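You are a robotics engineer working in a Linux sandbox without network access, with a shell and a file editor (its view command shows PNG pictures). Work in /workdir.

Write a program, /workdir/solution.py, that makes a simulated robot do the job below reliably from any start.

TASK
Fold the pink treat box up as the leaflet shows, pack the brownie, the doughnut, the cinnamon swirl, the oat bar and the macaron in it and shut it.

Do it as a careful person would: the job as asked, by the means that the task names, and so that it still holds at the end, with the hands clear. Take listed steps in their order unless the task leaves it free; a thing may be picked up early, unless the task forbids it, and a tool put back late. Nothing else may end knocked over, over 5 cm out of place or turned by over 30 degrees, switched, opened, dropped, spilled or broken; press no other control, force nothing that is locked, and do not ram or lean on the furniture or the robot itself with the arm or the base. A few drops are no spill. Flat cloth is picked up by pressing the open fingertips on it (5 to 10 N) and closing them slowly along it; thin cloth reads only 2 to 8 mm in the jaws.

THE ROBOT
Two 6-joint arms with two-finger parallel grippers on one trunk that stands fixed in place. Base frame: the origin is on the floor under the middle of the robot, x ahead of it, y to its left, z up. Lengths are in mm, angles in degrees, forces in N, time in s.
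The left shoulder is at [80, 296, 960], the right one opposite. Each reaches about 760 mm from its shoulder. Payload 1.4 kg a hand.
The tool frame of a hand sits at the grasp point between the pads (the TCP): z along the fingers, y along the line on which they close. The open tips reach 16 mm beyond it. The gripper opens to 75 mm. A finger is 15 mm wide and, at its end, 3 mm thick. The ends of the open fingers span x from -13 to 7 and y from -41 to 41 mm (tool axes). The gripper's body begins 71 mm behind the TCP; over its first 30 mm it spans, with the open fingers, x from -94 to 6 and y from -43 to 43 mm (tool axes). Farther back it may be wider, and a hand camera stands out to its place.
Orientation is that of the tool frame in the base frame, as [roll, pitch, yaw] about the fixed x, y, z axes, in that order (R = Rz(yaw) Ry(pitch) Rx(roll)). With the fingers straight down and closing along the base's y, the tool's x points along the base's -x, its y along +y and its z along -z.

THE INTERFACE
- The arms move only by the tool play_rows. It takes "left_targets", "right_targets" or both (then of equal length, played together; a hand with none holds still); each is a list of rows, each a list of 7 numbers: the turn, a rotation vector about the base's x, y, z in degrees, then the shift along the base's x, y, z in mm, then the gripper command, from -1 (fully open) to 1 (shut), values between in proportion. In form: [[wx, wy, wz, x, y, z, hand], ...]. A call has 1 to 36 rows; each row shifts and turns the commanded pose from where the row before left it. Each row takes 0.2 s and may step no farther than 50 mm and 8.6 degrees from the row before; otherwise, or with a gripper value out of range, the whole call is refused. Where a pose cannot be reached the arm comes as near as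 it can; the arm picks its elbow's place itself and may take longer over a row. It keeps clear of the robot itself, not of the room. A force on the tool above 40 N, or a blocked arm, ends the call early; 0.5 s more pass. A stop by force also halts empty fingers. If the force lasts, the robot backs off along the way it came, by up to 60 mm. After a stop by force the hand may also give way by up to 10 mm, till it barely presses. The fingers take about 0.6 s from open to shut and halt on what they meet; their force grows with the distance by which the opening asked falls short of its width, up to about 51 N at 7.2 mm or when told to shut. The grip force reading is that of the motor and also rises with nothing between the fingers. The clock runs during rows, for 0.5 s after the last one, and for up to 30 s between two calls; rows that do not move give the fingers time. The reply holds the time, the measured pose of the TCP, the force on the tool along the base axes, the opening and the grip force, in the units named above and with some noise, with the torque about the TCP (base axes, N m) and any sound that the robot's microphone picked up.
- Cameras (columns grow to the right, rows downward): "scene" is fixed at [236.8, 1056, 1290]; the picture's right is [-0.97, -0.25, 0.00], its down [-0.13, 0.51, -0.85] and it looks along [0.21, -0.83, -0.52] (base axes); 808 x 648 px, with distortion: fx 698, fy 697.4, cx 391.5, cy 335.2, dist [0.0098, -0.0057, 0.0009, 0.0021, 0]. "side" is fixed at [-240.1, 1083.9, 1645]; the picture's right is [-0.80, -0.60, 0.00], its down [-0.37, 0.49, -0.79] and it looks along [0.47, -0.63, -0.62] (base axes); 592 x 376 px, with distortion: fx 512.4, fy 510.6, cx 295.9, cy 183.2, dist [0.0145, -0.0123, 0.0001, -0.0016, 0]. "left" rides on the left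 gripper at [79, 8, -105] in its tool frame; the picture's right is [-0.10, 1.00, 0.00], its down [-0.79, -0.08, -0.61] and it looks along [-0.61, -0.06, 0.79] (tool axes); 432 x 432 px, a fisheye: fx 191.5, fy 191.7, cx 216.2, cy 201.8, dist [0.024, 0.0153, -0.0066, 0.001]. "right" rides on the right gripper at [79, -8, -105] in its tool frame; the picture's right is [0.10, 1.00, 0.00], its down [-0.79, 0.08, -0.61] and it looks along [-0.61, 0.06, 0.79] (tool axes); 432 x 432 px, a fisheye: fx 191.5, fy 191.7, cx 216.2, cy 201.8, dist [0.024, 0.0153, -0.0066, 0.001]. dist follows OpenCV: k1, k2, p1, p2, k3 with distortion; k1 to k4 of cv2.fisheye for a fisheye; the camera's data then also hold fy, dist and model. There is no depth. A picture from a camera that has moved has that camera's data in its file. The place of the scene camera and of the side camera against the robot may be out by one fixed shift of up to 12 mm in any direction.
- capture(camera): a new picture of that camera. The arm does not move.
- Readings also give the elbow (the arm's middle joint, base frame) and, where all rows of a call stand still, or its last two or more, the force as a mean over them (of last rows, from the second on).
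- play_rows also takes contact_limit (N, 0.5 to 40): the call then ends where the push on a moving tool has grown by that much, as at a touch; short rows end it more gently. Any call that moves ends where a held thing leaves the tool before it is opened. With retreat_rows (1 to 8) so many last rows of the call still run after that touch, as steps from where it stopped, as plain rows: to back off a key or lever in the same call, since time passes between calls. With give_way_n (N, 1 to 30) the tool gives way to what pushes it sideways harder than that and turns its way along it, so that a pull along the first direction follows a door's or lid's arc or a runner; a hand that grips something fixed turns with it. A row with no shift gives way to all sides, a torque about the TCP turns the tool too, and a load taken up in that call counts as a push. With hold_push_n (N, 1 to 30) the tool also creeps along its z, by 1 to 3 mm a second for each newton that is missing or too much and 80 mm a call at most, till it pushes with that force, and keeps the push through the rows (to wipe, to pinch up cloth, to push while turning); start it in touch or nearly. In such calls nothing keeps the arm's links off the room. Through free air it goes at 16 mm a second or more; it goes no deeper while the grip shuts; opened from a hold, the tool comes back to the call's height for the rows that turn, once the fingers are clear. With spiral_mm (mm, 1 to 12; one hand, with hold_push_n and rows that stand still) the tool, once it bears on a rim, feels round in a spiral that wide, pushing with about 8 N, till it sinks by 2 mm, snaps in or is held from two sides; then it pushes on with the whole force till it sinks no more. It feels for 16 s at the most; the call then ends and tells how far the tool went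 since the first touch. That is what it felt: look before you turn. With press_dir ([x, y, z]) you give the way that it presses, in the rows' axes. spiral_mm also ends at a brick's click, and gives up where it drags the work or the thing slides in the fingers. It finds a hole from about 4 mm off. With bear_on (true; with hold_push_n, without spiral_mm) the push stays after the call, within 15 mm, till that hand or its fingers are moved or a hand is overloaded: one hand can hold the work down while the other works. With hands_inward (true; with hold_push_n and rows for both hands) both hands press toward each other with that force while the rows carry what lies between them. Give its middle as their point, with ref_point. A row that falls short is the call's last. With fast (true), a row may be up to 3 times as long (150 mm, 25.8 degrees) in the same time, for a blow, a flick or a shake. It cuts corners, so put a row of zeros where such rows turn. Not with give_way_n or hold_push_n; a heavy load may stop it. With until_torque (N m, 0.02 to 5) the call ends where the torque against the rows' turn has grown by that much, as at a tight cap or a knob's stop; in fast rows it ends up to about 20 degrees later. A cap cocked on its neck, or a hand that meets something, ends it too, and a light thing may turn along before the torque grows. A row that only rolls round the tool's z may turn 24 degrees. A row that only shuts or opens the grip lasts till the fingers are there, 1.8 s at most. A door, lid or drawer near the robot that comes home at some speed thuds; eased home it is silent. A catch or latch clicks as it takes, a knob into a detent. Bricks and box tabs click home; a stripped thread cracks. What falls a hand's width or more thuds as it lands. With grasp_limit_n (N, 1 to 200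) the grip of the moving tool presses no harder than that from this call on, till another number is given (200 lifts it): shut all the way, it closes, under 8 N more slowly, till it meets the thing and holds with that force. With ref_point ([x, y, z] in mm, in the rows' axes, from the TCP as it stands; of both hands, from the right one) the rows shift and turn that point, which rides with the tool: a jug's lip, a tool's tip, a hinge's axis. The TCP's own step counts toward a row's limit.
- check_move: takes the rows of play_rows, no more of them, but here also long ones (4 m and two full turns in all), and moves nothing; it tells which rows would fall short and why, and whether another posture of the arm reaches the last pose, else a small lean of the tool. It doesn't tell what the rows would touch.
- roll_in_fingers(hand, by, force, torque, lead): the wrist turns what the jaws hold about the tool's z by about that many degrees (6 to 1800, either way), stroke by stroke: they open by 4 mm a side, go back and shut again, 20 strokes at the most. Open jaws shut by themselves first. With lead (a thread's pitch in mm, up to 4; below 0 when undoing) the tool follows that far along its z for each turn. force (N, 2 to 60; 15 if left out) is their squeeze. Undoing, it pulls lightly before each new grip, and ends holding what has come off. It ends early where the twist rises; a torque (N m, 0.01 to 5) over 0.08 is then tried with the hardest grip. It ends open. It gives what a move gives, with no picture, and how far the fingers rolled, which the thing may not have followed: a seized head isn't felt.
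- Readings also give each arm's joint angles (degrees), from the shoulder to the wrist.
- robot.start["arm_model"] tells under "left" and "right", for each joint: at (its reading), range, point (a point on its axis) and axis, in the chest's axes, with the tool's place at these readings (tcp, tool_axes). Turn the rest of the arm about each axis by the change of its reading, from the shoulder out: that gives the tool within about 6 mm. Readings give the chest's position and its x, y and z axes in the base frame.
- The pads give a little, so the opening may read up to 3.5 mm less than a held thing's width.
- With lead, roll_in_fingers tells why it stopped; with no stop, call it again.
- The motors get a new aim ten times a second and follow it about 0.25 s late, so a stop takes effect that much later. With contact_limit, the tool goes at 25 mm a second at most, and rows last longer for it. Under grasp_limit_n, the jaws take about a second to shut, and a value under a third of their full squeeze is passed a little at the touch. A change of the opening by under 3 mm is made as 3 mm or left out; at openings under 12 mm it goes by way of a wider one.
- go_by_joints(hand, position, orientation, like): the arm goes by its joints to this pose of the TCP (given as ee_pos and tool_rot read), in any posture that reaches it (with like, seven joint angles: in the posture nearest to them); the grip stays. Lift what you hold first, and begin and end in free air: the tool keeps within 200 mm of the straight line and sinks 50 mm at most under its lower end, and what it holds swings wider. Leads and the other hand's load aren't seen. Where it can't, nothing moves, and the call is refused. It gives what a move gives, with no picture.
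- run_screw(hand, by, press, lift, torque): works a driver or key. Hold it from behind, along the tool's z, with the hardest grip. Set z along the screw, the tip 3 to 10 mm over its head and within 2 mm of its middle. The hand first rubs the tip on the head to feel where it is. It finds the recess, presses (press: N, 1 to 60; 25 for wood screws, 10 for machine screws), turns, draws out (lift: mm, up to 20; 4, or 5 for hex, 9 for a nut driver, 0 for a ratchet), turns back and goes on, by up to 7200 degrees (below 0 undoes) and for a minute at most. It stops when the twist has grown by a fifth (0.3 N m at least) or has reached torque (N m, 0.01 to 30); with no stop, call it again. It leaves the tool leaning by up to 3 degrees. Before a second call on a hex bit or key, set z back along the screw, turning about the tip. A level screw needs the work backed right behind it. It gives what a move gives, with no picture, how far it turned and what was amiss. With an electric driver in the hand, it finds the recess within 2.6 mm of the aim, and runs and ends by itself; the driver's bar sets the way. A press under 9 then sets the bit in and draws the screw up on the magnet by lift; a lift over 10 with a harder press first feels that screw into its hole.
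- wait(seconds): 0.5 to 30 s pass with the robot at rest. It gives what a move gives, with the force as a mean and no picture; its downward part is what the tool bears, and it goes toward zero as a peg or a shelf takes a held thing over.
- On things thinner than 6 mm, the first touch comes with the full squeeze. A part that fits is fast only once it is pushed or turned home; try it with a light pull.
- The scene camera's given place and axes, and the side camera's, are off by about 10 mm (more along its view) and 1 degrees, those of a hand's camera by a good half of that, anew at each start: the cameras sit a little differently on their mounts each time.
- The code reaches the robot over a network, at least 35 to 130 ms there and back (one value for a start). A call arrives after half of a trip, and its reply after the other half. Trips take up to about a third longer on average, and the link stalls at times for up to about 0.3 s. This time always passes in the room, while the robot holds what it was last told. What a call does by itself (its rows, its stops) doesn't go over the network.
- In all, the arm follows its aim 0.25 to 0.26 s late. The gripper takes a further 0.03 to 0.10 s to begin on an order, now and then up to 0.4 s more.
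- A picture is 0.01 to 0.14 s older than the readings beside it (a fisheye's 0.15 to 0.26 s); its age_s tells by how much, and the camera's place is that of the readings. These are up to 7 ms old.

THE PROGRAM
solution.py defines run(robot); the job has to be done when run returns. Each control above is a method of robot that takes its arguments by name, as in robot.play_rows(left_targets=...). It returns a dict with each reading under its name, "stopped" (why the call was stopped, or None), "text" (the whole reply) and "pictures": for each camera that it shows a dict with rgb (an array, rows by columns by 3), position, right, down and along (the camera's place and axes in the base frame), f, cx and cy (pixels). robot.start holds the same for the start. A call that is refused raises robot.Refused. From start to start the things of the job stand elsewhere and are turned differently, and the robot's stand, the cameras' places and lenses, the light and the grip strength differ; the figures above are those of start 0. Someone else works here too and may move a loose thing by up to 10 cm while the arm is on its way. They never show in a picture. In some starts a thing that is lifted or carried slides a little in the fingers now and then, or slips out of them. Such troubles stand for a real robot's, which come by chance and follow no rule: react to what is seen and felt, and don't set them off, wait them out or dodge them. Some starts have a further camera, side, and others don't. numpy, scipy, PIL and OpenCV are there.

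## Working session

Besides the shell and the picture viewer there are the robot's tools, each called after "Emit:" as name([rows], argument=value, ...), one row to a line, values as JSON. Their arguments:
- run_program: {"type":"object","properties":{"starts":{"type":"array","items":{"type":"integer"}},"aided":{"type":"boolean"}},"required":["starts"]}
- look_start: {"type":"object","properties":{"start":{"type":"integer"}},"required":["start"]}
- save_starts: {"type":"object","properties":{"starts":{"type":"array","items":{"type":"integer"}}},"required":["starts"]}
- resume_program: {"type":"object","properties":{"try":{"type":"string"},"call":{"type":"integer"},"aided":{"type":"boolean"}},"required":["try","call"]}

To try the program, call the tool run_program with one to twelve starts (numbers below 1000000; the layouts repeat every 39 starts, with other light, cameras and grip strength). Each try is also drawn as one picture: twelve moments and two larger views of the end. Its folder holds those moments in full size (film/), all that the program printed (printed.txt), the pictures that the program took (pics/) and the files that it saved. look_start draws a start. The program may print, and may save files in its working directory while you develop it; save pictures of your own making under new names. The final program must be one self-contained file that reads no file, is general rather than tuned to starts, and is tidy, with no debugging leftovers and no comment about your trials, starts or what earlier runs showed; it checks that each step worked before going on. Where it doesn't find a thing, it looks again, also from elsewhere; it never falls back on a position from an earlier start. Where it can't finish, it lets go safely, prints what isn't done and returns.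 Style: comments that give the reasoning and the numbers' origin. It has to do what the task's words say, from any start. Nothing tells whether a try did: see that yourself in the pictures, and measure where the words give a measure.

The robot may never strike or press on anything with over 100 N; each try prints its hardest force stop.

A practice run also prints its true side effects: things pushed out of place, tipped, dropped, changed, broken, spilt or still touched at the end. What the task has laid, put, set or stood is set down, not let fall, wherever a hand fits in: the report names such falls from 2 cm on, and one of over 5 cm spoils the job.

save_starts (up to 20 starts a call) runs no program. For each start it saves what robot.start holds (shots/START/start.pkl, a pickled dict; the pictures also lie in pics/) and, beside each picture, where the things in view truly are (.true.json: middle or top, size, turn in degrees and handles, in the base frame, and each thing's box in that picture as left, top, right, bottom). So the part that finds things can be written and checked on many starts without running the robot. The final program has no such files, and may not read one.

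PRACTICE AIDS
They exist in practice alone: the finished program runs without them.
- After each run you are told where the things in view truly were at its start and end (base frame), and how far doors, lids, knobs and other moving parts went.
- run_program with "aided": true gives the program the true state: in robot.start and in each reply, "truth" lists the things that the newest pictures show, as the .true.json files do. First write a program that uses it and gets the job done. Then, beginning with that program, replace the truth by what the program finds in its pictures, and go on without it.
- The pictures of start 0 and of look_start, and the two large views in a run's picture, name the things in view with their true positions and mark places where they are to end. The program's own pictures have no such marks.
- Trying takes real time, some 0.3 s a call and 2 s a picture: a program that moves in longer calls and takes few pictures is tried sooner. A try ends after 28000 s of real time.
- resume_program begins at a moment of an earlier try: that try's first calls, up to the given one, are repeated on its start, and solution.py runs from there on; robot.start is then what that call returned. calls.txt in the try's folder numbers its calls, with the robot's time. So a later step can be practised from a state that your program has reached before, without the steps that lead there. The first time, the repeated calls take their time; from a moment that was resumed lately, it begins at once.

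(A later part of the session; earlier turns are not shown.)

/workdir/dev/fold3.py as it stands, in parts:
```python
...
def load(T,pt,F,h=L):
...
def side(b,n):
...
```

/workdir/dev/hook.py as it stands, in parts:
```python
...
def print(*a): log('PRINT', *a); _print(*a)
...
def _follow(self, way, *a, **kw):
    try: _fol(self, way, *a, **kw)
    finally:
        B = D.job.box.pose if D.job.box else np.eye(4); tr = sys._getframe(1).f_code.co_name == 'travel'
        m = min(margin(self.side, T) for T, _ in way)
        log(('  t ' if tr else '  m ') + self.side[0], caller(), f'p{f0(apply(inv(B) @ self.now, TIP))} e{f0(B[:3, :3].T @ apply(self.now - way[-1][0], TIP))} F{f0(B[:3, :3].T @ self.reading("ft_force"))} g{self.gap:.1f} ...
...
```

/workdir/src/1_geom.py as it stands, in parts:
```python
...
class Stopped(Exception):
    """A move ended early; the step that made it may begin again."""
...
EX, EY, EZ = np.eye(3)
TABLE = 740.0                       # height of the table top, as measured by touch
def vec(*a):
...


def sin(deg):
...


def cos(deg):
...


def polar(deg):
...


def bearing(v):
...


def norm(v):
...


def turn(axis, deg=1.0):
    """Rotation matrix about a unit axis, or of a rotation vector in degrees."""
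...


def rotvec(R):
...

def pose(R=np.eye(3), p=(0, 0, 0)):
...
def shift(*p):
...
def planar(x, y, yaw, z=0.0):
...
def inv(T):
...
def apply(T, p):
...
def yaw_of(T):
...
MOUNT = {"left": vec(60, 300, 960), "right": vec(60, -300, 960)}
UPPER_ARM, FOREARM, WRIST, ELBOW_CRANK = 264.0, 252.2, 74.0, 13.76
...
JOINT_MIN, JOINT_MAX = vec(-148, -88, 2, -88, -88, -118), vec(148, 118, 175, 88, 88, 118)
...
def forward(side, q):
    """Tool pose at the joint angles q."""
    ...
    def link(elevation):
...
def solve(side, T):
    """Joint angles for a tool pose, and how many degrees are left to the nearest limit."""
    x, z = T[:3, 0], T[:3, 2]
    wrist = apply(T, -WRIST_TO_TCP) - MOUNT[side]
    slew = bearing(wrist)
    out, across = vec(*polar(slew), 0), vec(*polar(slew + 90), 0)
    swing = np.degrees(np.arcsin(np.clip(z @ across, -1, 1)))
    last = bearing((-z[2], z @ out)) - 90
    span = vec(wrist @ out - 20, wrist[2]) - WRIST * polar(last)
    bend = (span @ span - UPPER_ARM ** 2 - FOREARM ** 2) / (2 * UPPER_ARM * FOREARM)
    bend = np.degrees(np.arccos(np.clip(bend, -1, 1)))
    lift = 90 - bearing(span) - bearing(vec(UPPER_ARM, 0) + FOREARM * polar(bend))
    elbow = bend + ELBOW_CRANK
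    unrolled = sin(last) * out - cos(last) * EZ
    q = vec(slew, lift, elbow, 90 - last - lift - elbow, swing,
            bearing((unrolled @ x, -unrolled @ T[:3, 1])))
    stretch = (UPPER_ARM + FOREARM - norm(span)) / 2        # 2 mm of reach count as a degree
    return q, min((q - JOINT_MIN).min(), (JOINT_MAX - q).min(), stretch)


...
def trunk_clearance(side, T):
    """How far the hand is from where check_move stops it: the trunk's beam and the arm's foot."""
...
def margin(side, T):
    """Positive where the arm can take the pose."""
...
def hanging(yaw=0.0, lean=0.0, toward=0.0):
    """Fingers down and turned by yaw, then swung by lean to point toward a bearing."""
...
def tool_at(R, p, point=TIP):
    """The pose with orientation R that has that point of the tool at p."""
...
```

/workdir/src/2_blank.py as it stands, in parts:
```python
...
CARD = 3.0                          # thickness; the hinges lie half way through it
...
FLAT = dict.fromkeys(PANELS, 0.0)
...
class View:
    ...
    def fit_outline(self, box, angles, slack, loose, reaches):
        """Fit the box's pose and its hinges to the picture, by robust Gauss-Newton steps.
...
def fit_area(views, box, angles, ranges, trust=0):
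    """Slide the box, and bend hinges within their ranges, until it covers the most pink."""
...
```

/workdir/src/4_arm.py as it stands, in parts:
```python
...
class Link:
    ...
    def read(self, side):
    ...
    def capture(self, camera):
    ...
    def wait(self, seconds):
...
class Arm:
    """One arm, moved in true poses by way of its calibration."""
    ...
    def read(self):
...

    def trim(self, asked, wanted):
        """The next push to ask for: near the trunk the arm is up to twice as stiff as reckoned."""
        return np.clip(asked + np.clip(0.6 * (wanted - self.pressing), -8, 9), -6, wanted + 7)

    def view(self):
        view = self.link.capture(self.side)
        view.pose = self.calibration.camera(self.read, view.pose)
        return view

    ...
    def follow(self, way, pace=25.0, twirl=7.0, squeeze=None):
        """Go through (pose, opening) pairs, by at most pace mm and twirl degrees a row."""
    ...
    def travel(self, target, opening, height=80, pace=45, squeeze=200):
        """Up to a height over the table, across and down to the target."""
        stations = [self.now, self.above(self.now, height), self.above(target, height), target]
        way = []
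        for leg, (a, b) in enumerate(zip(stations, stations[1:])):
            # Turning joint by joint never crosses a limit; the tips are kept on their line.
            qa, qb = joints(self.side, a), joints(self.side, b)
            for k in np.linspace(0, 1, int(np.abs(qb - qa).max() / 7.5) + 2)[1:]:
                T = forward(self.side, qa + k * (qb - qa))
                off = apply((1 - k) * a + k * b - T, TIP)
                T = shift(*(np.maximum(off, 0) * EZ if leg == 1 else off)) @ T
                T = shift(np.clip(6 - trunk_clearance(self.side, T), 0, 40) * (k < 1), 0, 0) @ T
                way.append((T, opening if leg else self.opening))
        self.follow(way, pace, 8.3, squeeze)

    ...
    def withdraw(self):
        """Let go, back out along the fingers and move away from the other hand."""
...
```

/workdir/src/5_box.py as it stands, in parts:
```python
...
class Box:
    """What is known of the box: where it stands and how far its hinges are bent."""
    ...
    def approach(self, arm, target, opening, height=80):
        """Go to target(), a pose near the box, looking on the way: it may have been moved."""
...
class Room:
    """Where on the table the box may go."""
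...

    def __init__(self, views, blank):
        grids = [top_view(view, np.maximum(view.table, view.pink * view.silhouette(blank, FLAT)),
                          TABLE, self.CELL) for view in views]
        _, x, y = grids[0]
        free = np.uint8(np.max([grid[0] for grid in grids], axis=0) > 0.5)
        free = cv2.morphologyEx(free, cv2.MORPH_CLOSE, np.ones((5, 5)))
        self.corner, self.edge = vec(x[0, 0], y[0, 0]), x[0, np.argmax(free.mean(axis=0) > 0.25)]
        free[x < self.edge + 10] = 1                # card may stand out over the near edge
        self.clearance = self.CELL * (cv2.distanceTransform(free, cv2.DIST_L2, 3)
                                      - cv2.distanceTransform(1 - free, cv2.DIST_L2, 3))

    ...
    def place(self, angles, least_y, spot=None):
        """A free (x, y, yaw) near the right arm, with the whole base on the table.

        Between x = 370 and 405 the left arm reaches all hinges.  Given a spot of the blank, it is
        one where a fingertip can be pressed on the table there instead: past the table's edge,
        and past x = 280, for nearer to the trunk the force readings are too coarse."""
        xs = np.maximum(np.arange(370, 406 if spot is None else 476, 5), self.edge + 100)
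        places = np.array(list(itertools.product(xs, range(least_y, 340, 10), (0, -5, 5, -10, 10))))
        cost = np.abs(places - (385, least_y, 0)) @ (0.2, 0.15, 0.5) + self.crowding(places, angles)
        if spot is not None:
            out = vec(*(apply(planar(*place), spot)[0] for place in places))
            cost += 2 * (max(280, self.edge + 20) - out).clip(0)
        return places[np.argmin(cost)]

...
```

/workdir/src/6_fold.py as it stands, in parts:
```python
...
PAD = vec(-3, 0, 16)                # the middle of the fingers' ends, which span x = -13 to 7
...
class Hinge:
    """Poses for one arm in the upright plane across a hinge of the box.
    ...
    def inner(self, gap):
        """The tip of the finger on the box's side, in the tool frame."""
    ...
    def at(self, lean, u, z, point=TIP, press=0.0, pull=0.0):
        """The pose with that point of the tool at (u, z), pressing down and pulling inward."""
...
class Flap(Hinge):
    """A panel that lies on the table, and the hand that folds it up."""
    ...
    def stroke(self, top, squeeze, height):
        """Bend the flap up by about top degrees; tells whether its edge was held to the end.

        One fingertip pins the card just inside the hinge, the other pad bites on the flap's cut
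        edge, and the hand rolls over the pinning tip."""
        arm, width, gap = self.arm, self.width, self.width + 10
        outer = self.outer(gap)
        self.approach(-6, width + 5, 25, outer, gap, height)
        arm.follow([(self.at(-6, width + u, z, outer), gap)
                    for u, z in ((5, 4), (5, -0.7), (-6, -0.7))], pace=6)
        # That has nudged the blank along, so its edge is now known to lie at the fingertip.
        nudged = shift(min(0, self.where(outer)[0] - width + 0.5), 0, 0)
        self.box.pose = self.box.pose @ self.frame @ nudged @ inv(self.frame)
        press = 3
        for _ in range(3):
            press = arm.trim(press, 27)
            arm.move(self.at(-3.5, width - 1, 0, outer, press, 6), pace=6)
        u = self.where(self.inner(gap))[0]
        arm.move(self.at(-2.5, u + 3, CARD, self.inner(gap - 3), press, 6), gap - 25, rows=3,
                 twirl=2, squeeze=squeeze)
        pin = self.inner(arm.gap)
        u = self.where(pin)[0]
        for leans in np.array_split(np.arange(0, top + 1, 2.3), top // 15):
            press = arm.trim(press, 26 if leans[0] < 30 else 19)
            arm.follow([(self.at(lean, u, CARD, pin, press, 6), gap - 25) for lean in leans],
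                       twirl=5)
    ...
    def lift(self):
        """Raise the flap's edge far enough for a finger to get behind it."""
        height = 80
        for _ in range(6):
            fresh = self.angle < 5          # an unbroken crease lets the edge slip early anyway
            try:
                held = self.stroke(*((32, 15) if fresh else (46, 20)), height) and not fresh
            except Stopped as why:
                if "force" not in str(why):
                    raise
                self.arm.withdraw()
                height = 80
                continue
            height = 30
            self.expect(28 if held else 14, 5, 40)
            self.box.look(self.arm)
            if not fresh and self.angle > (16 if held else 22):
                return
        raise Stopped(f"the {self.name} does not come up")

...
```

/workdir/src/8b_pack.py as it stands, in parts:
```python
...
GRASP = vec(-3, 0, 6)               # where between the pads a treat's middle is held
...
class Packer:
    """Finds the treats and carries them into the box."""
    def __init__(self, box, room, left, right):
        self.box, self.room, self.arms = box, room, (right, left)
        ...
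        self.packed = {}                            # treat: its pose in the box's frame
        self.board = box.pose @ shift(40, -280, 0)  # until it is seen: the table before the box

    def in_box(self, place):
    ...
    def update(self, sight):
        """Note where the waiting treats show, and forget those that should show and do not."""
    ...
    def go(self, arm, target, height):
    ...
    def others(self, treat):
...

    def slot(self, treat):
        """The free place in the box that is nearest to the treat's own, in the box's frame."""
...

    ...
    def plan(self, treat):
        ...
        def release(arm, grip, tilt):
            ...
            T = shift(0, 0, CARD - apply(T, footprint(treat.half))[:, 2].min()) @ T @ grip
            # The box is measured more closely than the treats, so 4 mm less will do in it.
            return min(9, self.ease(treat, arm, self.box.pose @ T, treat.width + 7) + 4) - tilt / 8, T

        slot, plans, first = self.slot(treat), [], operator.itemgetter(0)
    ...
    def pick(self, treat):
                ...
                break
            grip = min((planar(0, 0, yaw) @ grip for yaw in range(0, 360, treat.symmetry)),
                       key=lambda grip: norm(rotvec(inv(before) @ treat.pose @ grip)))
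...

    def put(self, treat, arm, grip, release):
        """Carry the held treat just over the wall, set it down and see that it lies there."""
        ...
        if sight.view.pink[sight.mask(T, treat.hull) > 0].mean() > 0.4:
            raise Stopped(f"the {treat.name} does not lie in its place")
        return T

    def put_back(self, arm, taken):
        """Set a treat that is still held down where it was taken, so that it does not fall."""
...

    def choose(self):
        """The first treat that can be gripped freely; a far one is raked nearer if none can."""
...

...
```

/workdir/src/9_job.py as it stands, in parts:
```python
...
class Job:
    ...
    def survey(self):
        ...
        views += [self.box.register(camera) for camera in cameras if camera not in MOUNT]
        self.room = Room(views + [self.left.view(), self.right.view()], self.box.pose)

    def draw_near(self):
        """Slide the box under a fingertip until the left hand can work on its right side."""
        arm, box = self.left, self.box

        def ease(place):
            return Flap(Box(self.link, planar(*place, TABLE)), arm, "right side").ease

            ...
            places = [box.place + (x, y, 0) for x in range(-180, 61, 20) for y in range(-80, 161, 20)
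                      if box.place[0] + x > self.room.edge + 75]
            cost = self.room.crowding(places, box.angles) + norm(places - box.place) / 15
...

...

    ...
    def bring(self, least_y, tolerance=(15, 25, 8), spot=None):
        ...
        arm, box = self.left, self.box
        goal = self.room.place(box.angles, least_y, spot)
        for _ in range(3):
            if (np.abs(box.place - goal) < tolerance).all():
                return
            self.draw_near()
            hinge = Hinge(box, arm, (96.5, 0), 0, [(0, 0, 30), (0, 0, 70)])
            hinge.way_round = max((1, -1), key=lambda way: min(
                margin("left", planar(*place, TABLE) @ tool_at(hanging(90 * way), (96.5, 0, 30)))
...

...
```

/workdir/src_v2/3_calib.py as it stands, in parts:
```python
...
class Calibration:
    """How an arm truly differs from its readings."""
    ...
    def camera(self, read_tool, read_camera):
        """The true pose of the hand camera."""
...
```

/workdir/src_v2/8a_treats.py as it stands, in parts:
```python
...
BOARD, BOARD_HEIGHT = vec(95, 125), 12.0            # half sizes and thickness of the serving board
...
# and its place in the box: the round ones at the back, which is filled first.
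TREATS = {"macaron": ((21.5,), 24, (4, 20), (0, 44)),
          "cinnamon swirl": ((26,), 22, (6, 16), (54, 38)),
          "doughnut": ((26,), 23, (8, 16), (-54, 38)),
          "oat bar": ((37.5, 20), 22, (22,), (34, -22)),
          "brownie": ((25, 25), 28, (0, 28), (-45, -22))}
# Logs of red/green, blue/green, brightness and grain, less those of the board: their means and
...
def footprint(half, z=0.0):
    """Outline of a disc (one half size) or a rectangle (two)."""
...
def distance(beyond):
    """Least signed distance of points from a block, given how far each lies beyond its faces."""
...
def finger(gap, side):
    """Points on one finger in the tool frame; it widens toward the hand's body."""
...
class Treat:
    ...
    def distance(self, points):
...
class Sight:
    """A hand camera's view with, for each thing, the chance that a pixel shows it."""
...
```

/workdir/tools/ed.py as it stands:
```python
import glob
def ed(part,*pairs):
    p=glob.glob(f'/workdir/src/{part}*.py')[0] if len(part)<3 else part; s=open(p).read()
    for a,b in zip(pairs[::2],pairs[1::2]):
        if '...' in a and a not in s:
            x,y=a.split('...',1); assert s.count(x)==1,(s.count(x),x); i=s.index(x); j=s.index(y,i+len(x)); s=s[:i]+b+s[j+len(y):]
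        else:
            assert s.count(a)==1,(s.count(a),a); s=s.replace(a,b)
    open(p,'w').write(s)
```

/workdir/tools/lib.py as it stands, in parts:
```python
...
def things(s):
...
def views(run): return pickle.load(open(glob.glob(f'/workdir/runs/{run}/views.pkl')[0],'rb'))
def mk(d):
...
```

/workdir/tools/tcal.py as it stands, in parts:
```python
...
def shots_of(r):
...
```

```bash
cd /workdir && sed -n '35,44p' runs/095_start17/calls.txt | tr '\n' ';'; grep -o '"age_s": [0-9.]*' runs/095_start17/pics/0[45]*_left.json | head -5; python3 - <<'E'
exec(open('/workdir/tools/tcal.py').read().split("if __name__")[0])
r='095_start17'; S=pickle.load(open(f'/workdir/runs/{r}/state1.pkl','rb')); B=S['box']['pose']; W=views(r); ims=[]
for d in W[:3]:
    v=mk(d); near=fit_area([v],B,FLAT,{})[0]
    seen,_,n=v.fit_outline(near,FLAT,4*vec(1,1,1,5,5,5),{},(20,14,9,5,3,3)); C=B@inv(seen)@v.pose
    print('believed cam',v.pose[:3,3].round(),'true',C[:3,3].round(),n)
E
```

```text
35 46.4 s wait;36 51.5 s play_rows;37 51.6 s capture;38 53.3 s play_rows;39 53.4 s capture;40 55.2 s play_rows;41 55.3 s capture;42 56.6 s play_rows;43 57.4 s go_by_joints;44 58.6 s play_rows;runs/095_start17/pics/040_left.json:"age_s": 0.174
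runs/095_start17/pics/045_left.json:"age_s": 0.164
runs/095_start17/pics/047_left.json:"age_s": 0.163
runs/095_start17/pics/049_left.json:"age_s": 0.168
believed cam [592. 286. 942.] true [592. 287. 941.] 195
believed cam [602. 281. 882.] true [613. 280. 906.] 167
believed cam [580. 313. 940.] true [567. 316. 922.] 190
```

```bash
cd /workdir && awk '$2=="=="{on=($3==17)} on' runs/095_start14/log.txt | head -14 | cut -c1-150; head -30 tools/fitbody.py | cut -c1-200; ls dev
```

```text
1002 == 17 pack treat 3 of 5 (call 563)
1009   t r go+4 p-54,-277,88 e-2,-1,-1 F1,0,0 g75.0/0 | 380,115,-1
1009   treats c565 d3,-4,0(q0.71) o8,-2,0/1(q0.16) b3,-2,0/-1(q0.62)
1012   m r pick+13 p-51,-275,18 e-1,-1,-0 F1,-0,1 g75.0/0 | 380,115,-1
1015   m r pick+14 p-51,-275,18 e-0,-1,-1 F1,1,1 g45.6/4 | 380,115,-1
1016   m r pick+15 p-51,-275,18 e-0,-1,-1 F-0,1,0 g45.6/4 | 380,115,-1
1018   m r put+3 p-51,-275,81 e-0,-0,-2 F0,0,-1 g45.6/4 | 380,115,-1
1024   t r put+5 p-55,37,80 e-1,-1,-2 F1,3,-0 g45.6/4 | 380,115,-1
1024   look r put+6 #106 d1 n114 a0.92 z1.9 err 6.8,1.5,0.2
1025   m r put+8 p-54,37,80 e-1,-1,-2 F2,3,-1 g45.6/3 | 380,115,-1
1027   ! right hand out of reach, approached as far as the arm can : row 5 (row 5: the arm would meet the robot's body; short by 15.0 mm and 0.0 degre
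1027   m r put+10 p-55,37,44 e-1,-0,33 F1,1,0 g45.6/3 | 380,115,-1
1036   t r put_back+6 p-49,-274,27 e-1,-0,-1 F2,-1,0 g45.6/3 | 380,115,-1
1038   m r put_back+7 p-49,-274,18 e-1,-0,0 F-0,-1,0 g74.5/0 | 380,115,-1
import sys,pickle,re; sys.path.insert(0,'/workdir/dev')
from kin import *
from scipy.optimize import least_squares
D=[]; other=0
for h,A,t in pickle.load(open('/workdir/runs/069_start33/guard.pkl','rb')):
    m=re.search(r"\(row (\d+): ([^;]*); short by ([\d.]+) mm",t)
    if not m or int(m[1])<5 or 'body' not in m[2]: other+=1; continue
    T=pose(p=(-10*(int(m[1])-4)+min(10,float(m[3])),0,0))@A; D.append((h,T))
print(len(D),other)
PT=np.array([(79,0,-105),(-44,0,-166),(0,55,-60),(0,-55,-60),(-85,50,-60),(-85,-50,-60)],float)
P=np.array([app(T,PT+np.r_[[[0,8*(1 if h=='left' else -1),0]],np.zeros((5,3))]) for h,T in D])
def dist(x):
    d=np.stack([P[...,0]-x[0],np.abs(P[...,1])-x[1],np.abs(P[...,2]-x[2])-x[3]],-1)
    beam=np.linalg.norm(np.maximum(d,0),axis=-1)+np.minimum(d.max(-1),0)
    base=np.hypot(np.hypot(P[...,0]-60,np.abs(P[...,1])-300),np.maximum(0,np.abs(P[...,2]-950)-50))-x[4]
    return np.minimum(beam,base)-V(x[5],x[6],x[7],x[7],x[8],x[8])
x0=V(120,360,860,30,50,30,50,20,20)
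r=least_squares(lambda x:np.r_[dist(x).min(1),(x-x0)/30],x0,loss='soft_l1',f_scale=2)
d=dist(r.x); print(r.x,np.percentile(d.min(1),[0,5,25,50,75,95,100]),np.bincount(d.argmin(1)))
for i in np.argsort(-d.min(1))[:8]: print(D[i][0],D[i][1][:3,3],ik(*D[i])[0],P[i,0],d[i])
import cv2
im=np.full((900,1500,3),255,np.uint8)
for k,(o,pts) in enumerate(((0,P[:,0]),(500,P[np.arange(len(P)),2+P[:,2:,0].argmin(1)]),(1000,P[:,1]))):
    for x in range(100,330,50): cv2.line(im,(o+(x-90)*2,0),(o+(x-90)*2,900),(200,200,200)); cv2.putText(im,str(x),(o+(x-90)*2,20),0,.5,(0,0,0))
    for z in range(750,1100,50): cv2.line(im,(o,int((1100-z)*2.5)),(o+480,int((1100-z)*2.5)),(200,200,200)); cv2.putText(im,str(z),(o,int((1100-z)*2.5)),0,.5,(0,0,0))
    for p in pts: cv2.circle(im,(int(o+(p[0]-90)*2),int((1100-p[2])*2.5)),3,(0,0,255) if abs(p[1])<130 else (0,160,0) if abs(p[1])<370 else (255,0,0),-1)
cv2.imwrite('/workdir/out/a.png',im)
__pycache__
bot.py
calib.py
cam.py
exp_click.py
fold.py
fold2.py
fold3.py
hook.py
kin.py
model.py
pack.py
```

```bash
cd /workdir && sed -i -E 's/margin\((arm|self)\.side, /\1.margin(/g; s/margin\("(left|right)", /arm.margin(/g' src/[4-9]*.py && sed -i 's/margin(self.side, T)/self.margin(T)/' dev/hook.py && cat > /tmp/e.py <<'E'
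exec(open('/workdir/tools/ed.py').read())
ed('1','"""Joint angles for a tool pose, and how many degrees are left to the nearest limit."""','"""Joint angles for a tool pose, and how much farther the arm could stretch."""',
'''    stretch = (UPPER_ARM + FOREARM - norm(span)) / 2...(JOINT_MAX - q).min(), stretch)
''','''    return q, UPPER_ARM + FOREARM - norm(span)
''','''def margin(side, T):...trunk_clearance(side, T))


''','')
ed('4','''    def trim(self, asked, wanted):''','''    def margin(self, T):
        """Positive where the arm can take a pose: the degrees left, with 2 mm counting as one."""
        q, stretch = solve(self.side, shift(*-self.calibration.foot) @ T)
        q = q - self.calibration.offsets
        return min(*(q - JOINT_MIN), *(JOINT_MAX - q), stretch / 2,
                   trunk_clearance(self.side, forward(self.side, q)) / 2)

    def trim(self, asked, wanted):''','''        view = self.link.capture(self.side)
''','''        self.link.wait(0.5)                         # a picture is older than the readings beside it
        view = self.link.capture(self.side)
''','''                T = shift(np.clip(6 - trunk_clearance(self.side, T), 0, 40) * (k < 1), 0, 0) @ T
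                way.append((T, opening if leg else self.opening))
''','''                short = 10 - trunk_clearance(self.side, self.calibration.read(T))
                way.append((shift(np.clip(short, 0, 40) * (k < 1), 0, 0) @ T,
                            opening if leg else self.opening))
''')
ed('5','self.edge + 100)','self.edge + 108)',
'''        self.corner, self.edge = vec(x[0, 0], y[0, 0]), x[0, np.argmax(free.mean(axis=0) > 0.25)]
''','''        # From elsewhere than over the near edge, its green face would pass for part of the top.
        self.corner, self.edge = vec(x[0, 0], y[0, 0]), x[0, np.argmax(grids[0][0].mean(axis=0) > 0.3)]
''','''    def __init__(self, views, blank):
''','''    def __init__(self, views, blank):
        """The first of the views is that of the parked left hand."""
''')
ed('6','''        press = 3
        for _ in range(3):
            press = arm.trim(press, 27)
            arm.move(self.at(-3.5, width - 1, 0, outer, press, 6), pace=6)
''','''        press = 3
        for pull in (2, 5, 6):
            press = arm.trim(press, 27)
            arm.move(self.at(-3.5, width - 1, 0, outer, press, pull), pace=6)
''','''        self.approach(-6, width + 5, 25, outer, gap, height)
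''','''        self.approach(-6, width + 5, 25, outer, gap, height)
        while top > 32 and arm.margin(self.at(top, -15, CARD, self.inner(width))) < 3:
            top -= 1
''','''            try:
                held = self.stroke(...            height = 30
''','''            try:
                held = self.stroke(*((32, 15) if fresh else (46, 20)), height) and not fresh
                height = 30
            except Stopped as why:
                if "force" not in str(why):
                    raise
                self.arm.withdraw()
                held, height = False, 80
''')
ed('9','Room(views + [self.left.view(), self.right.view()], self.box.pose)','Room([self.left.view(), self.right.view(), *views], self.box.pose)',
'''    def draw_near(self):
        """Slide the box under a fingertip until the left hand can work on its right side."""''','''    def draw_near(self, hinge):
        """Slide the box under a fingertip until the left hand can work at hinge(box)."""''',
'Flap(Box(self.link, planar(*place, TABLE)), arm, "right side").ease','hinge(Box(self.link, planar(*place, TABLE))).ease',
'self.room.edge + 75]','self.room.edge + 85]',
'''        goal = self.room.place(box.angles, least_y, spot)
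''','''        goal = self.room.place(box.angles, least_y, spot)

        def right_side(box):
            return Hinge(box, arm, (96.5, 0), 0, [(0, 0, 30), (0, 0, 70)])

''','''            self.draw_near()
            hinge = Hinge(box, arm, (96.5, 0), 0, [(0, 0, 30), (0, 0, 70)])
''','''            self.draw_near(right_side)
            hinge = right_side(box)
''','''            self.draw_near()
        else:''','''            self.draw_near(lambda box: Flap(box, self.left, name))
        else:''')
s=open('/workdir/src/8b_pack.py').read()
s=s[:s.index('    def slot(self, treat):')]+'''    def free_place(self, treat, frame, half, wish, apart):
        """The pose nearest to a wished (x, y, yaw) at which a treat lies within a rectangle and
        apart from the others.  It is given in the box's frame."""
        steps = np.array(list(itertools.product(range(-120, 121, 4), range(-120, 121, 4), (0, 90))))
        outlines = np.array([apply(planar(*place), footprint(treat.half, 10))
                             for place in steps + wish])
        room = np.min([(half - np.abs(outlines[..., :2])).min(axis=(1, 2))]
                      + [t.distance(apply(frame, outlines)) - apart for t in self.others(treat)], axis=0)
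        best = np.argmin(norm(steps) - 50 * room.clip(None, 0))
        return inv(self.box.pose) @ frame @ planar(*steps[best] + wish)

    def slot(self, treat):
        """Its place in the 166 by 126 mm that the wings, the flap and the back ears leave."""
        return self.free_place(treat, self.box.pose @ shift(0, 3, CARD), (83, 63), (*treat.slot, 0), 3)

    def relay(self, treat):
        """A place on the board from which the left hand can take it over."""
        wish = inv(self.board) @ planar(380, 30, -45)
        return self.free_place(treat, self.board @ shift(0, 0, BOARD_HEIGHT), BOARD - 12,
                               (*wish[:2, 3].clip(45 - BOARD, BOARD - 45), yaw_of(wish)), 25)

    def ease(self, treat, arm, T, gap):
        """How freely a hand comes down to T: its clearance in mm, unless the reach is tighter.

        Card gives way, so the walls may be brushed."""
        reach = min(arm.margin(shift(0, 0, z) @ T) for z in (0, 35, 70))
        if reach < 2:
            return reach - 12
        hand = apply(T, np.r_[finger(gap, 1), finger(gap, -1)])
        x, y, z = apply(inv(self.box.pose), hand).T
        inward = np.minimum(95 - np.abs(x), 72.5 - np.abs(y - 1.7))
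        walls = distance(np.c_[inward if self.in_box(T[:2, 3]) else -10 - inward, z - 57])
        lid = distance(np.c_[np.abs(x) - 100, 120 - y, z - 50 - 0.52 * (y - 79)])   # with its wings
        failures = sum(norm(rotvec(inv(bad) @ T)) < 20 and norm((bad - T)[:2, 3]) < 25
                       for bad in self.shunned)
        return min(9, reach + 3, walls + 3, lid,
                   *(t.distance(hand) for t in self.others(treat))) - 4 * failures

    def plan(self, treat, goal):
        """The best way to move a treat: its ease, the arm, the grip in the treat's frame and the
        release in the box's.  Up to a lean of 30 degrees the camera stays over the walls.  Where
        the reach asks for it, the treat is set down a little aslant."""
        def release(arm, grip, tilt):
            out = bearing(apply(self.box.pose, goal[:3, 3]) - MOUNT[arm.side]) - self.box.place[2]
            T = pose(turn(vec(*polar(out - 90), 0), tilt) @ goal[:3, :3], goal[:3, 3])
            T = shift(0, 0, goal[2, 3] - apply(T, footprint(treat.half))[:, 2].min()) @ T @ grip
            # The box is measured more closely than the treats, so 4 mm less will do in it.
            return min(9, self.ease(treat, arm, self.box.pose @ T, treat.width + 7) + 4) - tilt / 8, T

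        plans, first = [], operator.itemgetter(0)
        for lean, arm in itertools.product((-8, 0, 7, 14, 22, 30), self.arms):
            # The fingers' lowest corner stays 3.5 mm over what the treat lies on.
            height = 3.5 + 10 * cos(lean) + 10 * sin(abs(lean))
            grips = [tool_at(hanging(yaw, lean, yaw), height * EZ, GRASP)
                     for yaw in range(0, 360, treat.symmetry)]
            take = max(((self.ease(treat, arm, treat.pose @ grip, treat.opening), grip)
                        for grip in grips), key=first)
            leave = max((release(arm, grip, tilt) for grip in grips for tilt in (0, 8, 16)
                         if lean + tilt <= 30), key=first)
            plans.append((min(take[0], leave[0]) - abs(lean - 15) / 20, arm, take[1], leave[1]))
        return max(plans, key=first)

    def rake(self, treat):
        """Draw a treat that is too far to be gripped toward the right arm, with two fingertips."""
        arm, out = self.arms[0], bearing(treat.pose[:3, 3] - MOUNT["right"])
        frame = planar(*treat.pose[:2, 3], out, treat.pose[2, 3])
        far = apply(inv(frame) @ treat.pose, footprint(treat.half))[:, 0].max()

        def behind(lean, pull, z):
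            return frame @ tool_at(hanging(0, lean), (far + 15 + lean / 2 - pull, 0, z), PAD)

        lean = max(range(0, 61, 5), key=lambda lean: min(3, arm.margin(behind(lean, 0, 9))))
        treat.pose = None
        self.go(arm, behind(lean, 0, 50), 85)
        arm.follow([(behind(lean, *spot), 22) for spot in ((0, 50), (0, 9), (95, 9), (85, 60))],
                   pace=8)

    def pick(self, treat, goal):
        """Take a treat, which may have been moved on the way.  Gives the arm, grip and release."""
        for _ in range(4):
            ease, arm, grip, release = self.plan(treat, goal)
            if ease < -9:
                raise Stopped(f"the {treat.name} cannot be gripped")
            before = treat.pose @ grip
            self.go(arm, shift(0, 0, 70) @ before, 85)
            self.update(Sight(arm))
            if treat.pose is None:
                break
'''+s[s.index('            grip = min((planar(0, 0, yaw) @ grip'):s.index('    def choose(self):')]+'''    def move(self, treat, goal):
        """Carry a treat to a pose in the box's frame, and give the pose at which it then lies."""
        taken = None
        try:
            arm, grip, release = self.pick(treat, goal)
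            taken = arm.target
            self.put(treat, arm, grip, release)
        except Stopped:
            self.shunned += [arm.target for arm in self.arms]
            if taken is not None:
                self.put_back(arm, taken)
            raise
        finally:
            treat.pose = None
        return release @ inv(grip)

    def pack_one(self):
        """Pack the first treat that can go straight in; while none can, bring one nearer."""
        for tries_left in range(4, -1, -1):
            if any(treat.pose is None for treat in self.waiting):
                self.survey()
            seen = [treat for treat in self.waiting if treat.pose is not None]
            if not seen:
                raise Stopped(f"the {self.waiting[0].name} is not in sight")
            ready = next((treat for treat in seen if self.plan(treat, self.slot(treat))[0] > -3), None)
            reach = {treat: norm((treat.pose[:3, 3] - MOUNT["right"])[:2]) for treat in seen}
            treat = ready or min(seen, key=reach.get)
            if ready or not tries_left:
                lying = self.move(treat, self.slot(treat))
                break
            if self.in_box(treat.pose[:2, 3]):      # it has slipped in, and no finger fits beside it
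                lying = inv(self.box.pose) @ treat.pose
                break
            if self.plan(treat, self.relay(treat))[0] > -3:
                self.move(treat, self.relay(treat))
            elif reach[treat] > 450 and treat.pose[0, 3] > self.room.edge + 140:
                self.rake(treat)
        self.waiting.remove(treat)
        self.packed[treat] = lying
'''
open('/workdir/src/8b_pack.py','w').write(s)
ed('8b','''does not lie in its place")
        return T
''','''does not lie in its place")
''','''        self.board = box.pose @ shift(40, -280, 0)''','''        self.shunned = []                           # poses at which a hand has been stopped
        self.board = box.pose @ shift(40, -250, 0)''',
'''            # The box is measured more closely than the treats, so 4 mm less will do in it.
            return min(9, self.ease(treat, arm, self.box.pose @ T, treat.width + 7) + 4) - tilt / 8, T
''','''            # Held, the treat is centred between the fingers, which then barely need to open.
            return self.ease(treat, arm, self.box.pose @ T, treat.width - 1) - tilt / 8, T
''')
ed('8a','(0, 44))','(0, 41))','(54, 38))','(54, 35))','(-54, 38))','(-54, 35))','(34, -22))','(34, -25))','(-45, -22))','(-45, -25))')
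E
python3 /tmp/e.py
cat > tools/tplan.py <<'E'
exec(open('/workdir/tools/lib.py').read())
import types
def arm(s): a=Arm.__new__(Arm); a.side=s; a.calibration=Calibration(s); return a
L,R=map(arm,MOUNT)
for s in range(39):
    th=things(s); d=th['doughnut']; B=planar(*d['centre'][:2],d['yaw'],TABLE)@shift(55,0,0); P=apply(B,footprint(BOARD)); P=P[abs(P[:,0]-390)<125]
    y=max(100,P[:,1].max()+105) if len(P) else 100
    p=Packer(Box(None,planar(385,y+5,0,TABLE)),types.SimpleNamespace(edge=280),L,R); p.board=B; r=[]; t0=time.time()
    true={t:planar(*th[t.name]['centre'][:2],th[t.name]['yaw'],752) for t in p.waiting}
    def survey():
        for t in p.waiting: t.pose=true[t]
    def rake(t): true[t]=shift(*-60*polar(bearing(t.pose[:3,3]-MOUNT['right'])),0)@true[t]; r.append('rake-'+t.name[0]); t.pose=None
    def move(t,goal):
        e,a,g,rel=p.plan(t,goal); T=rel@inv(g); true[t]=p.box.pose@goal; t.pose=None; inb=p.in_box(true[t][:2,3])
        if not inb or e<3: r.append(('' if inb else 'relay-')+f"{t.name[0]}{a.side[0].upper()}{np.degrees(np.arccos(-g[2,2])):.0f}:{e:.0f}")
        return T
    p.survey,p.rake,p.move=survey,rake,move
    while p.waiting: p.pack_one()
    if r: print(s,round(y),*r,end=' || ')
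print(time.time()-t0)
E
python3 tools/tplan.py
python3 - <<'E'
exec(open('/workdir/tools/tcal.py').read().split("if __name__")[0])
for r in ['094_start0','094_start16','094_start38']+[x[5:] for x in glob.glob('runs/095*')]:
    S=pickle.load(open(f'/workdir/runs/{r}/state1.pkl','rb')); cal=Calibration('left',S['left'][0]); v,t=shots_of(r)[8]; v.pose=cal.camera(t,v.pose)
    print(r[9:],S['room']['edge'],Room([v],S['box']['pose']).edge,end=' | ')
E
```

```text
Still running in the background as job /tmp/bash_jobs.1000/c12e51c8a651 (pid 15125).
```

```bash
cd /tmp/bash_jobs.1000/c12e51c8a651; cat rc; echo; cat stderr | tail -20; cat stdout | tail -120
```

```text
0

2 100 cR30:2 || 8 125 rake-c cR22:3 || 15 217 dL14:2 || 16 100 rake-o rake-o rake-m || 17 207 cL30:2 relay-dR22:9 dL14:2 rake-b || 18 164 dR30:2 rake-c cL30:2 || 19 114 cR30:2 || 20 100 cR30:2 || 24 142 cL8:2 || 31 100 cR30:2 || 34 100 cR30:2 || 14.578485012054443
0 250 250 | 16 275 290 | 38 255 255 | 9 290 310 | 17 250 270 | 18 295 300 | 14 160 165 | 28 250 250 | 15 205 210 | 
```

```bash
cd /workdir; wc -l src/*.py; cat src/8b_pack.py
```

```text
  198 src/1_geom.py
  276 src/2_blank.py
   84 src/3_calib.py
  182 src/4_arm.py
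  126 src/5_box.py
  220 src/6_fold.py
  141 src/7_walls.py
  123 src/8a_treats.py
  243 src/8b_pack.py
   94 src/8c_shut.py
  268 src/9_job.py
 1955 total


# -------------------------------------------------------------------------------- packing

GRASP = vec(-3, 0, 6)               # where between the pads a treat's middle is held
GENTLE = 4                          # N; soft food keeps a dent from about 7 N on


class Packer:
    """Finds the treats and carries them into the box."""

    def __init__(self, box, room, left, right):
        self.box, self.room, self.arms = box, room, (right, left)
        self.waiting = [Treat(name) for name in TREATS]
        self.packed = {}                            # treat: its pose in the box's frame
        self.shunned = []                           # poses at which a hand has been stopped
        self.board = box.pose @ shift(40, -250, 0)  # until it is seen: the table before the box

    def in_box(self, place):
        return (np.abs(apply(inv(self.box.pose), (*place[:2], 0))[:2]) < (96.5, 79)).all()

    def level(self, place):
        """Height of what a treat at that place lies on."""
        on_board = (np.abs(apply(inv(self.board), (*place[:2], 0))[:2]) < BOARD).all()
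        return TABLE + (CARD if self.in_box(place) else BOARD_HEIGHT * on_board)

    def around(self, T, half):
        return np.maximum(apply(T, footprint(half)), (self.room.edge, -np.inf, 0))

    def update(self, sight):
        """Note where the waiting treats show, and forget those that should show and do not."""
        for treat in self.waiting:
            known = treat.pose is not None
            region = (self.around(treat.pose, (150,)) if known else
                      np.r_[self.around(self.board, BOARD + 90), self.around(self.box.pose, (170,))])
            place = sight.search(sight.chance[treat.name], treat.half, TABLE + 25,
                                 range(0, treat.symmetry, 15), region)
            T, shown = sight.fit(treat, place, self.level(place))
            expected = known and sight.covers(treat, treat.pose)
            if shown > 0.27 and sight.covers(treat, T) and (expected or not known):
                treat.pose = T
            elif expected:
                treat.pose = None

    def look_down(self, T):
        """Look at a place from 30 cm above it, with the right hand unless it is out of reach."""
        def options():
            for arm, lean in itertools.product(self.arms, (0, 8, -8, 16, -16, 24, 32)):
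                out = bearing(T[:3, 3] - MOUNT[arm.side])
                yield arm, tool_at(hanging(out, lean, out), T[:3, 3], vec(58, 0, 200))

        arm, target = max(options(), key=lambda option: min(5, margin(option[0].side, option[1])))
        self.go(arm, target, 130)
        return Sight(arm)

    def go(self, arm, target, height):
        for other in self.arms:
            if other is not arm:
                other.park()
        arm.travel(target, OPEN, height)
        arm.anchor()

    def survey(self):
        """Find the board and all waiting treats, looking farther afield while one is missing."""
        for _ in range(3):
            before, sight = self.board, self.look_down(self.board)
            self.board = planar(*sight.search(sight.wood, BOARD, TABLE + BOARD_HEIGHT,
                                              range(0, 180, 4), self.around(before, (380,))), TABLE)
            if norm((self.board - before)[:2, 3]) < 50:
                break
        self.update(sight)
        for T in [self.box.pose @ shift(0, -50, 0)] + [self.board @ shift(*130 * polar(angle), 0)
                                                       for angle in range(45, 360, 90)]:
            if any(treat.pose is None for treat in self.waiting):
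                self.update(self.look_down(T))

    def others(self, treat):
        for other, place in self.packed.items():
            other.pose = self.box.pose @ place
        return [t for t in (*self.waiting, *self.packed) if t is not treat and t.pose is not None]

    def free_place(self, treat, frame, half, wish, apart):
        """The pose nearest to a wished (x, y, yaw) at which a treat lies within a rectangle and
        apart from the others.  It is given in the box's frame."""
        steps = np.array(list(itertools.product(range(-120, 121, 4), range(-120, 121, 4), (0, 90))))
        outlines = np.array([apply(planar(*place), footprint(treat.half, 10))
                             for place in steps + wish])
        room = np.min([(half - np.abs(outlines[..., :2])).min(axis=(1, 2))]
                      + [t.distance(apply(frame, outlines)) - apart for t in self.others(treat)], axis=0)
        best = np.argmin(norm(steps) - 50 * room.clip(None, 0))
        return inv(self.box.pose) @ frame @ planar(*steps[best] + wish)

    def slot(self, treat):
        """Its place in the 166 by 126 mm that the wings, the flap and the back ears leave."""
        return self.free_place(treat, self.box.pose @ shift(0, 3, CARD), (83, 63), (*treat.slot, 0), 3)

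    def relay(self, treat):
        """A place on the board from which the left hand can take it over."""
        wish = inv(self.board) @ planar(380, 30, -45)
        return self.free_place(treat, self.board @ shift(0, 0, BOARD_HEIGHT), BOARD - 12,
                               (*wish[:2, 3].clip(45 - BOARD, BOARD - 45), yaw_of(wish)), 25)

    def ease(self, treat, arm, T, gap):
        """How freely a hand comes down to T: its clearance in mm, unless the reach is tighter.

        Card gives way, so the walls may be brushed."""
        reach = min(arm.margin(shift(0, 0, z) @ T) for z in (0, 35, 70))
        if reach < 2:
            return reach - 12
        hand = apply(T, np.r_[finger(gap, 1), finger(gap, -1)])
        x, y, z = apply(inv(self.box.pose), hand).T
        inward = np.minimum(95 - np.abs(x), 72.5 - np.abs(y - 1.7))
        walls = distance(np.c_[inward if self.in_box(T[:2, 3]) else -10 - inward, z - 57])
        lid = distance(np.c_[np.abs(x) - 100, 120 - y, z - 50 - 0.52 * (y - 79)])   # with its wings
        failures = sum(norm(rotvec(inv(bad) @ T)) < 20 and norm((bad - T)[:2, 3]) < 25
                       for bad in self.shunned)
        return min(9, reach + 3, walls + 3, lid,
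                   *(t.distance(hand) for t in self.others(treat))) - 4 * failures

    def plan(self, treat, goal):
        """The best way to move a treat: its ease, the arm, the grip in the treat's frame and the
        release in the box's.  Up to a lean of 30 degrees the camera stays over the walls.  Where
        the reach asks for it, the treat is set down a little aslant."""
        def release(arm, grip, tilt):
            out = bearing(apply(self.box.pose, goal[:3, 3]) - MOUNT[arm.side]) - self.box.place[2]
            T = pose(turn(vec(*polar(out - 90), 0), tilt) @ goal[:3, :3], goal[:3, 3])
            T = shift(0, 0, goal[2, 3] - apply(T, footprint(treat.half))[:, 2].min()) @ T @ grip
            # Held, the treat is centred between the fingers, which then barely need to open.
            return self.ease(treat, arm, self.box.pose @ T, treat.width - 1) - tilt / 8, T

        plans, first = [], operator.itemgetter(0)
        for lean, arm in itertools.product((-8, 0, 7, 14, 22, 30), self.arms):
            # The fingers' lowest corner stays 3.5 mm over what the treat lies on.
            height = 3.5 + 10 * cos(lean) + 10 * sin(abs(lean))
            grips = [tool_at(hanging(yaw, lean, yaw), height * EZ, GRASP)
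                     for yaw in range(0, 360, treat.symmetry)]
            take = max(((self.ease(treat, arm, treat.pose @ grip, treat.opening), grip)
                        for grip in grips), key=first)
            leave = max((release(arm, grip, tilt) for grip in grips for tilt in (0, 8, 16)
                         if lean + tilt <= 30), key=first)
            plans.append((min(take[0], leave[0]) - abs(lean - 15) / 20, arm, take[1], leave[1]))
        return max(plans, key=first)

    def rake(self, treat):
        """Draw a treat that is too far to be gripped toward the right arm, with two fingertips."""
        arm, out = self.arms[0], bearing(treat.pose[:3, 3] - MOUNT["right"])
        frame = planar(*treat.pose[:2, 3], out, treat.pose[2, 3])
        far = apply(inv(frame) @ treat.pose, footprint(treat.half))[:, 0].max()

        def behind(lean, pull, z):
            return frame @ tool_at(hanging(0, lean), (far + 15 + lean / 2 - pull, 0, z), PAD)

        lean = max(range(0, 61, 5), key=lambda lean: min(3, arm.margin(behind(lean, 0, 9))))
        treat.pose = None
        self.go(arm, behind(lean, 0, 50), 85)
        arm.follow([(behind(lean, *spot), 22) for spot in ((0, 50), (0, 9), (95, 9), (85, 60))],
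                   pace=8)

    def pick(self, treat, goal):
        """Take a treat, which may have been moved on the way.  Gives the arm, grip and release."""
        for _ in range(4):
            ease, arm, grip, release = self.plan(treat, goal)
            if ease < -9:
                raise Stopped(f"the {treat.name} cannot be gripped")
            before = treat.pose @ grip
            self.go(arm, shift(0, 0, 70) @ before, 85)
            self.update(Sight(arm))
            if treat.pose is None:
                break
            grip = min((planar(0, 0, yaw) @ grip for yaw in range(0, 360, treat.symmetry)),
                       key=lambda grip: norm(rotvec(inv(before) @ treat.pose @ grip)))
            T, gap = treat.pose @ grip, treat.opening
            if norm((T - before)[:3, 3]) < 15 and self.ease(treat, arm, T, gap) > min(ease - 2, 3):
                arm.follow([(shift(0, 0, z) @ T, gap) for z in (60, 15, 0, 0)], pace=15)
                arm.move(T, 0, rows=6, squeeze=GENTLE)
                arm.check_grip(treat.name, treat.width - 16, treat.width + 8)
                return arm, grip, release
        raise Stopped(f"the {treat.name} is not where it was")

    def put(self, treat, arm, grip, release):
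        """Carry the held treat just over the wall, set it down and see that it lies there."""
        box, gap = self.box, arm.gap
        arm.move(shift(0, 0, 65) @ arm.target, pace=15)
        for _ in range(3):
            arm.travel(shift(0, 0, 70) @ box.pose @ release, 0, 75, pace=25, squeeze=GENTLE)
            if box.look(arm) < 12:
                break
        arm.check_grip(treat.name, gap - 10, gap + 3)
        T = box.pose @ release
        arm.follow([(shift(0, 0, z) @ T, 0) for z in (70, 12, 5, 0, -1)], pace=15)
        arm.follow([(T, gap + 9)] * 4 + [(shift(0, 0, 80) @ T, gap + 9)], pace=15)
        sight, T = Sight(arm), T @ inv(grip)
        if sight.view.pink[sight.mask(T, treat.hull) > 0].mean() > 0.4:
            raise Stopped(f"the {treat.name} does not lie in its place")

    def put_back(self, arm, taken):
        """Set a treat that is still held down where it was taken, so that it does not fall."""
        for _ in range(3):
            with suppress(Stopped):
                if arm.opening == 0 and arm.gap > 20:
                    arm.anchor()
                    arm.travel(shift(0, 0, 10) @ taken, 0, 85, pace=20, squeeze=GENTLE)
                    arm.follow([(taken, 0)] * 2 + [(taken, OPEN)] * 4)

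    def move(self, treat, goal):
        """Carry a treat to a pose in the box's frame, and give the pose at which it then lies."""
        taken = None
        try:
            arm, grip, release = self.pick(treat, goal)
            taken = arm.target
            self.put(treat, arm, grip, release)
        except Stopped:
            self.shunned += [arm.target for arm in self.arms]
            if taken is not None:
                self.put_back(arm, taken)
            raise
        finally:
            treat.pose = None
        return release @ inv(grip)

    def pack_one(self):
        """Pack the first treat that can go straight in; while none can, bring one nearer."""
        for tries_left in range(4, -1, -1):
            if any(treat.pose is None for treat in self.waiting):
                self.survey()
            seen = [treat for treat in self.waiting if treat.pose is not None]
            if not seen:
                raise Stopped(f"the {self.waiting[0].name} is not in sight")
            ready = next((treat for treat in seen if self.plan(treat, self.slot(treat))[0] > -3), None)
            reach = {treat: norm((treat.pose[:3, 3] - MOUNT["right"])[:2]) for treat in seen}
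            treat = ready or min(seen, key=reach.get)
            if ready or not tries_left:
                lying = self.move(treat, self.slot(treat))
                break
            if self.in_box(treat.pose[:2, 3]):      # it has slipped in, and no finger fits beside it
                lying = inv(self.box.pose) @ treat.pose
                break
            if self.plan(treat, self.relay(treat))[0] > -3:
                self.move(treat, self.relay(treat))
            elif reach[treat] > 450 and treat.pose[0, 3] > self.room.edge + 140:
                self.rake(treat)
        self.waiting.remove(treat)
        self.packed[treat] = lying
```

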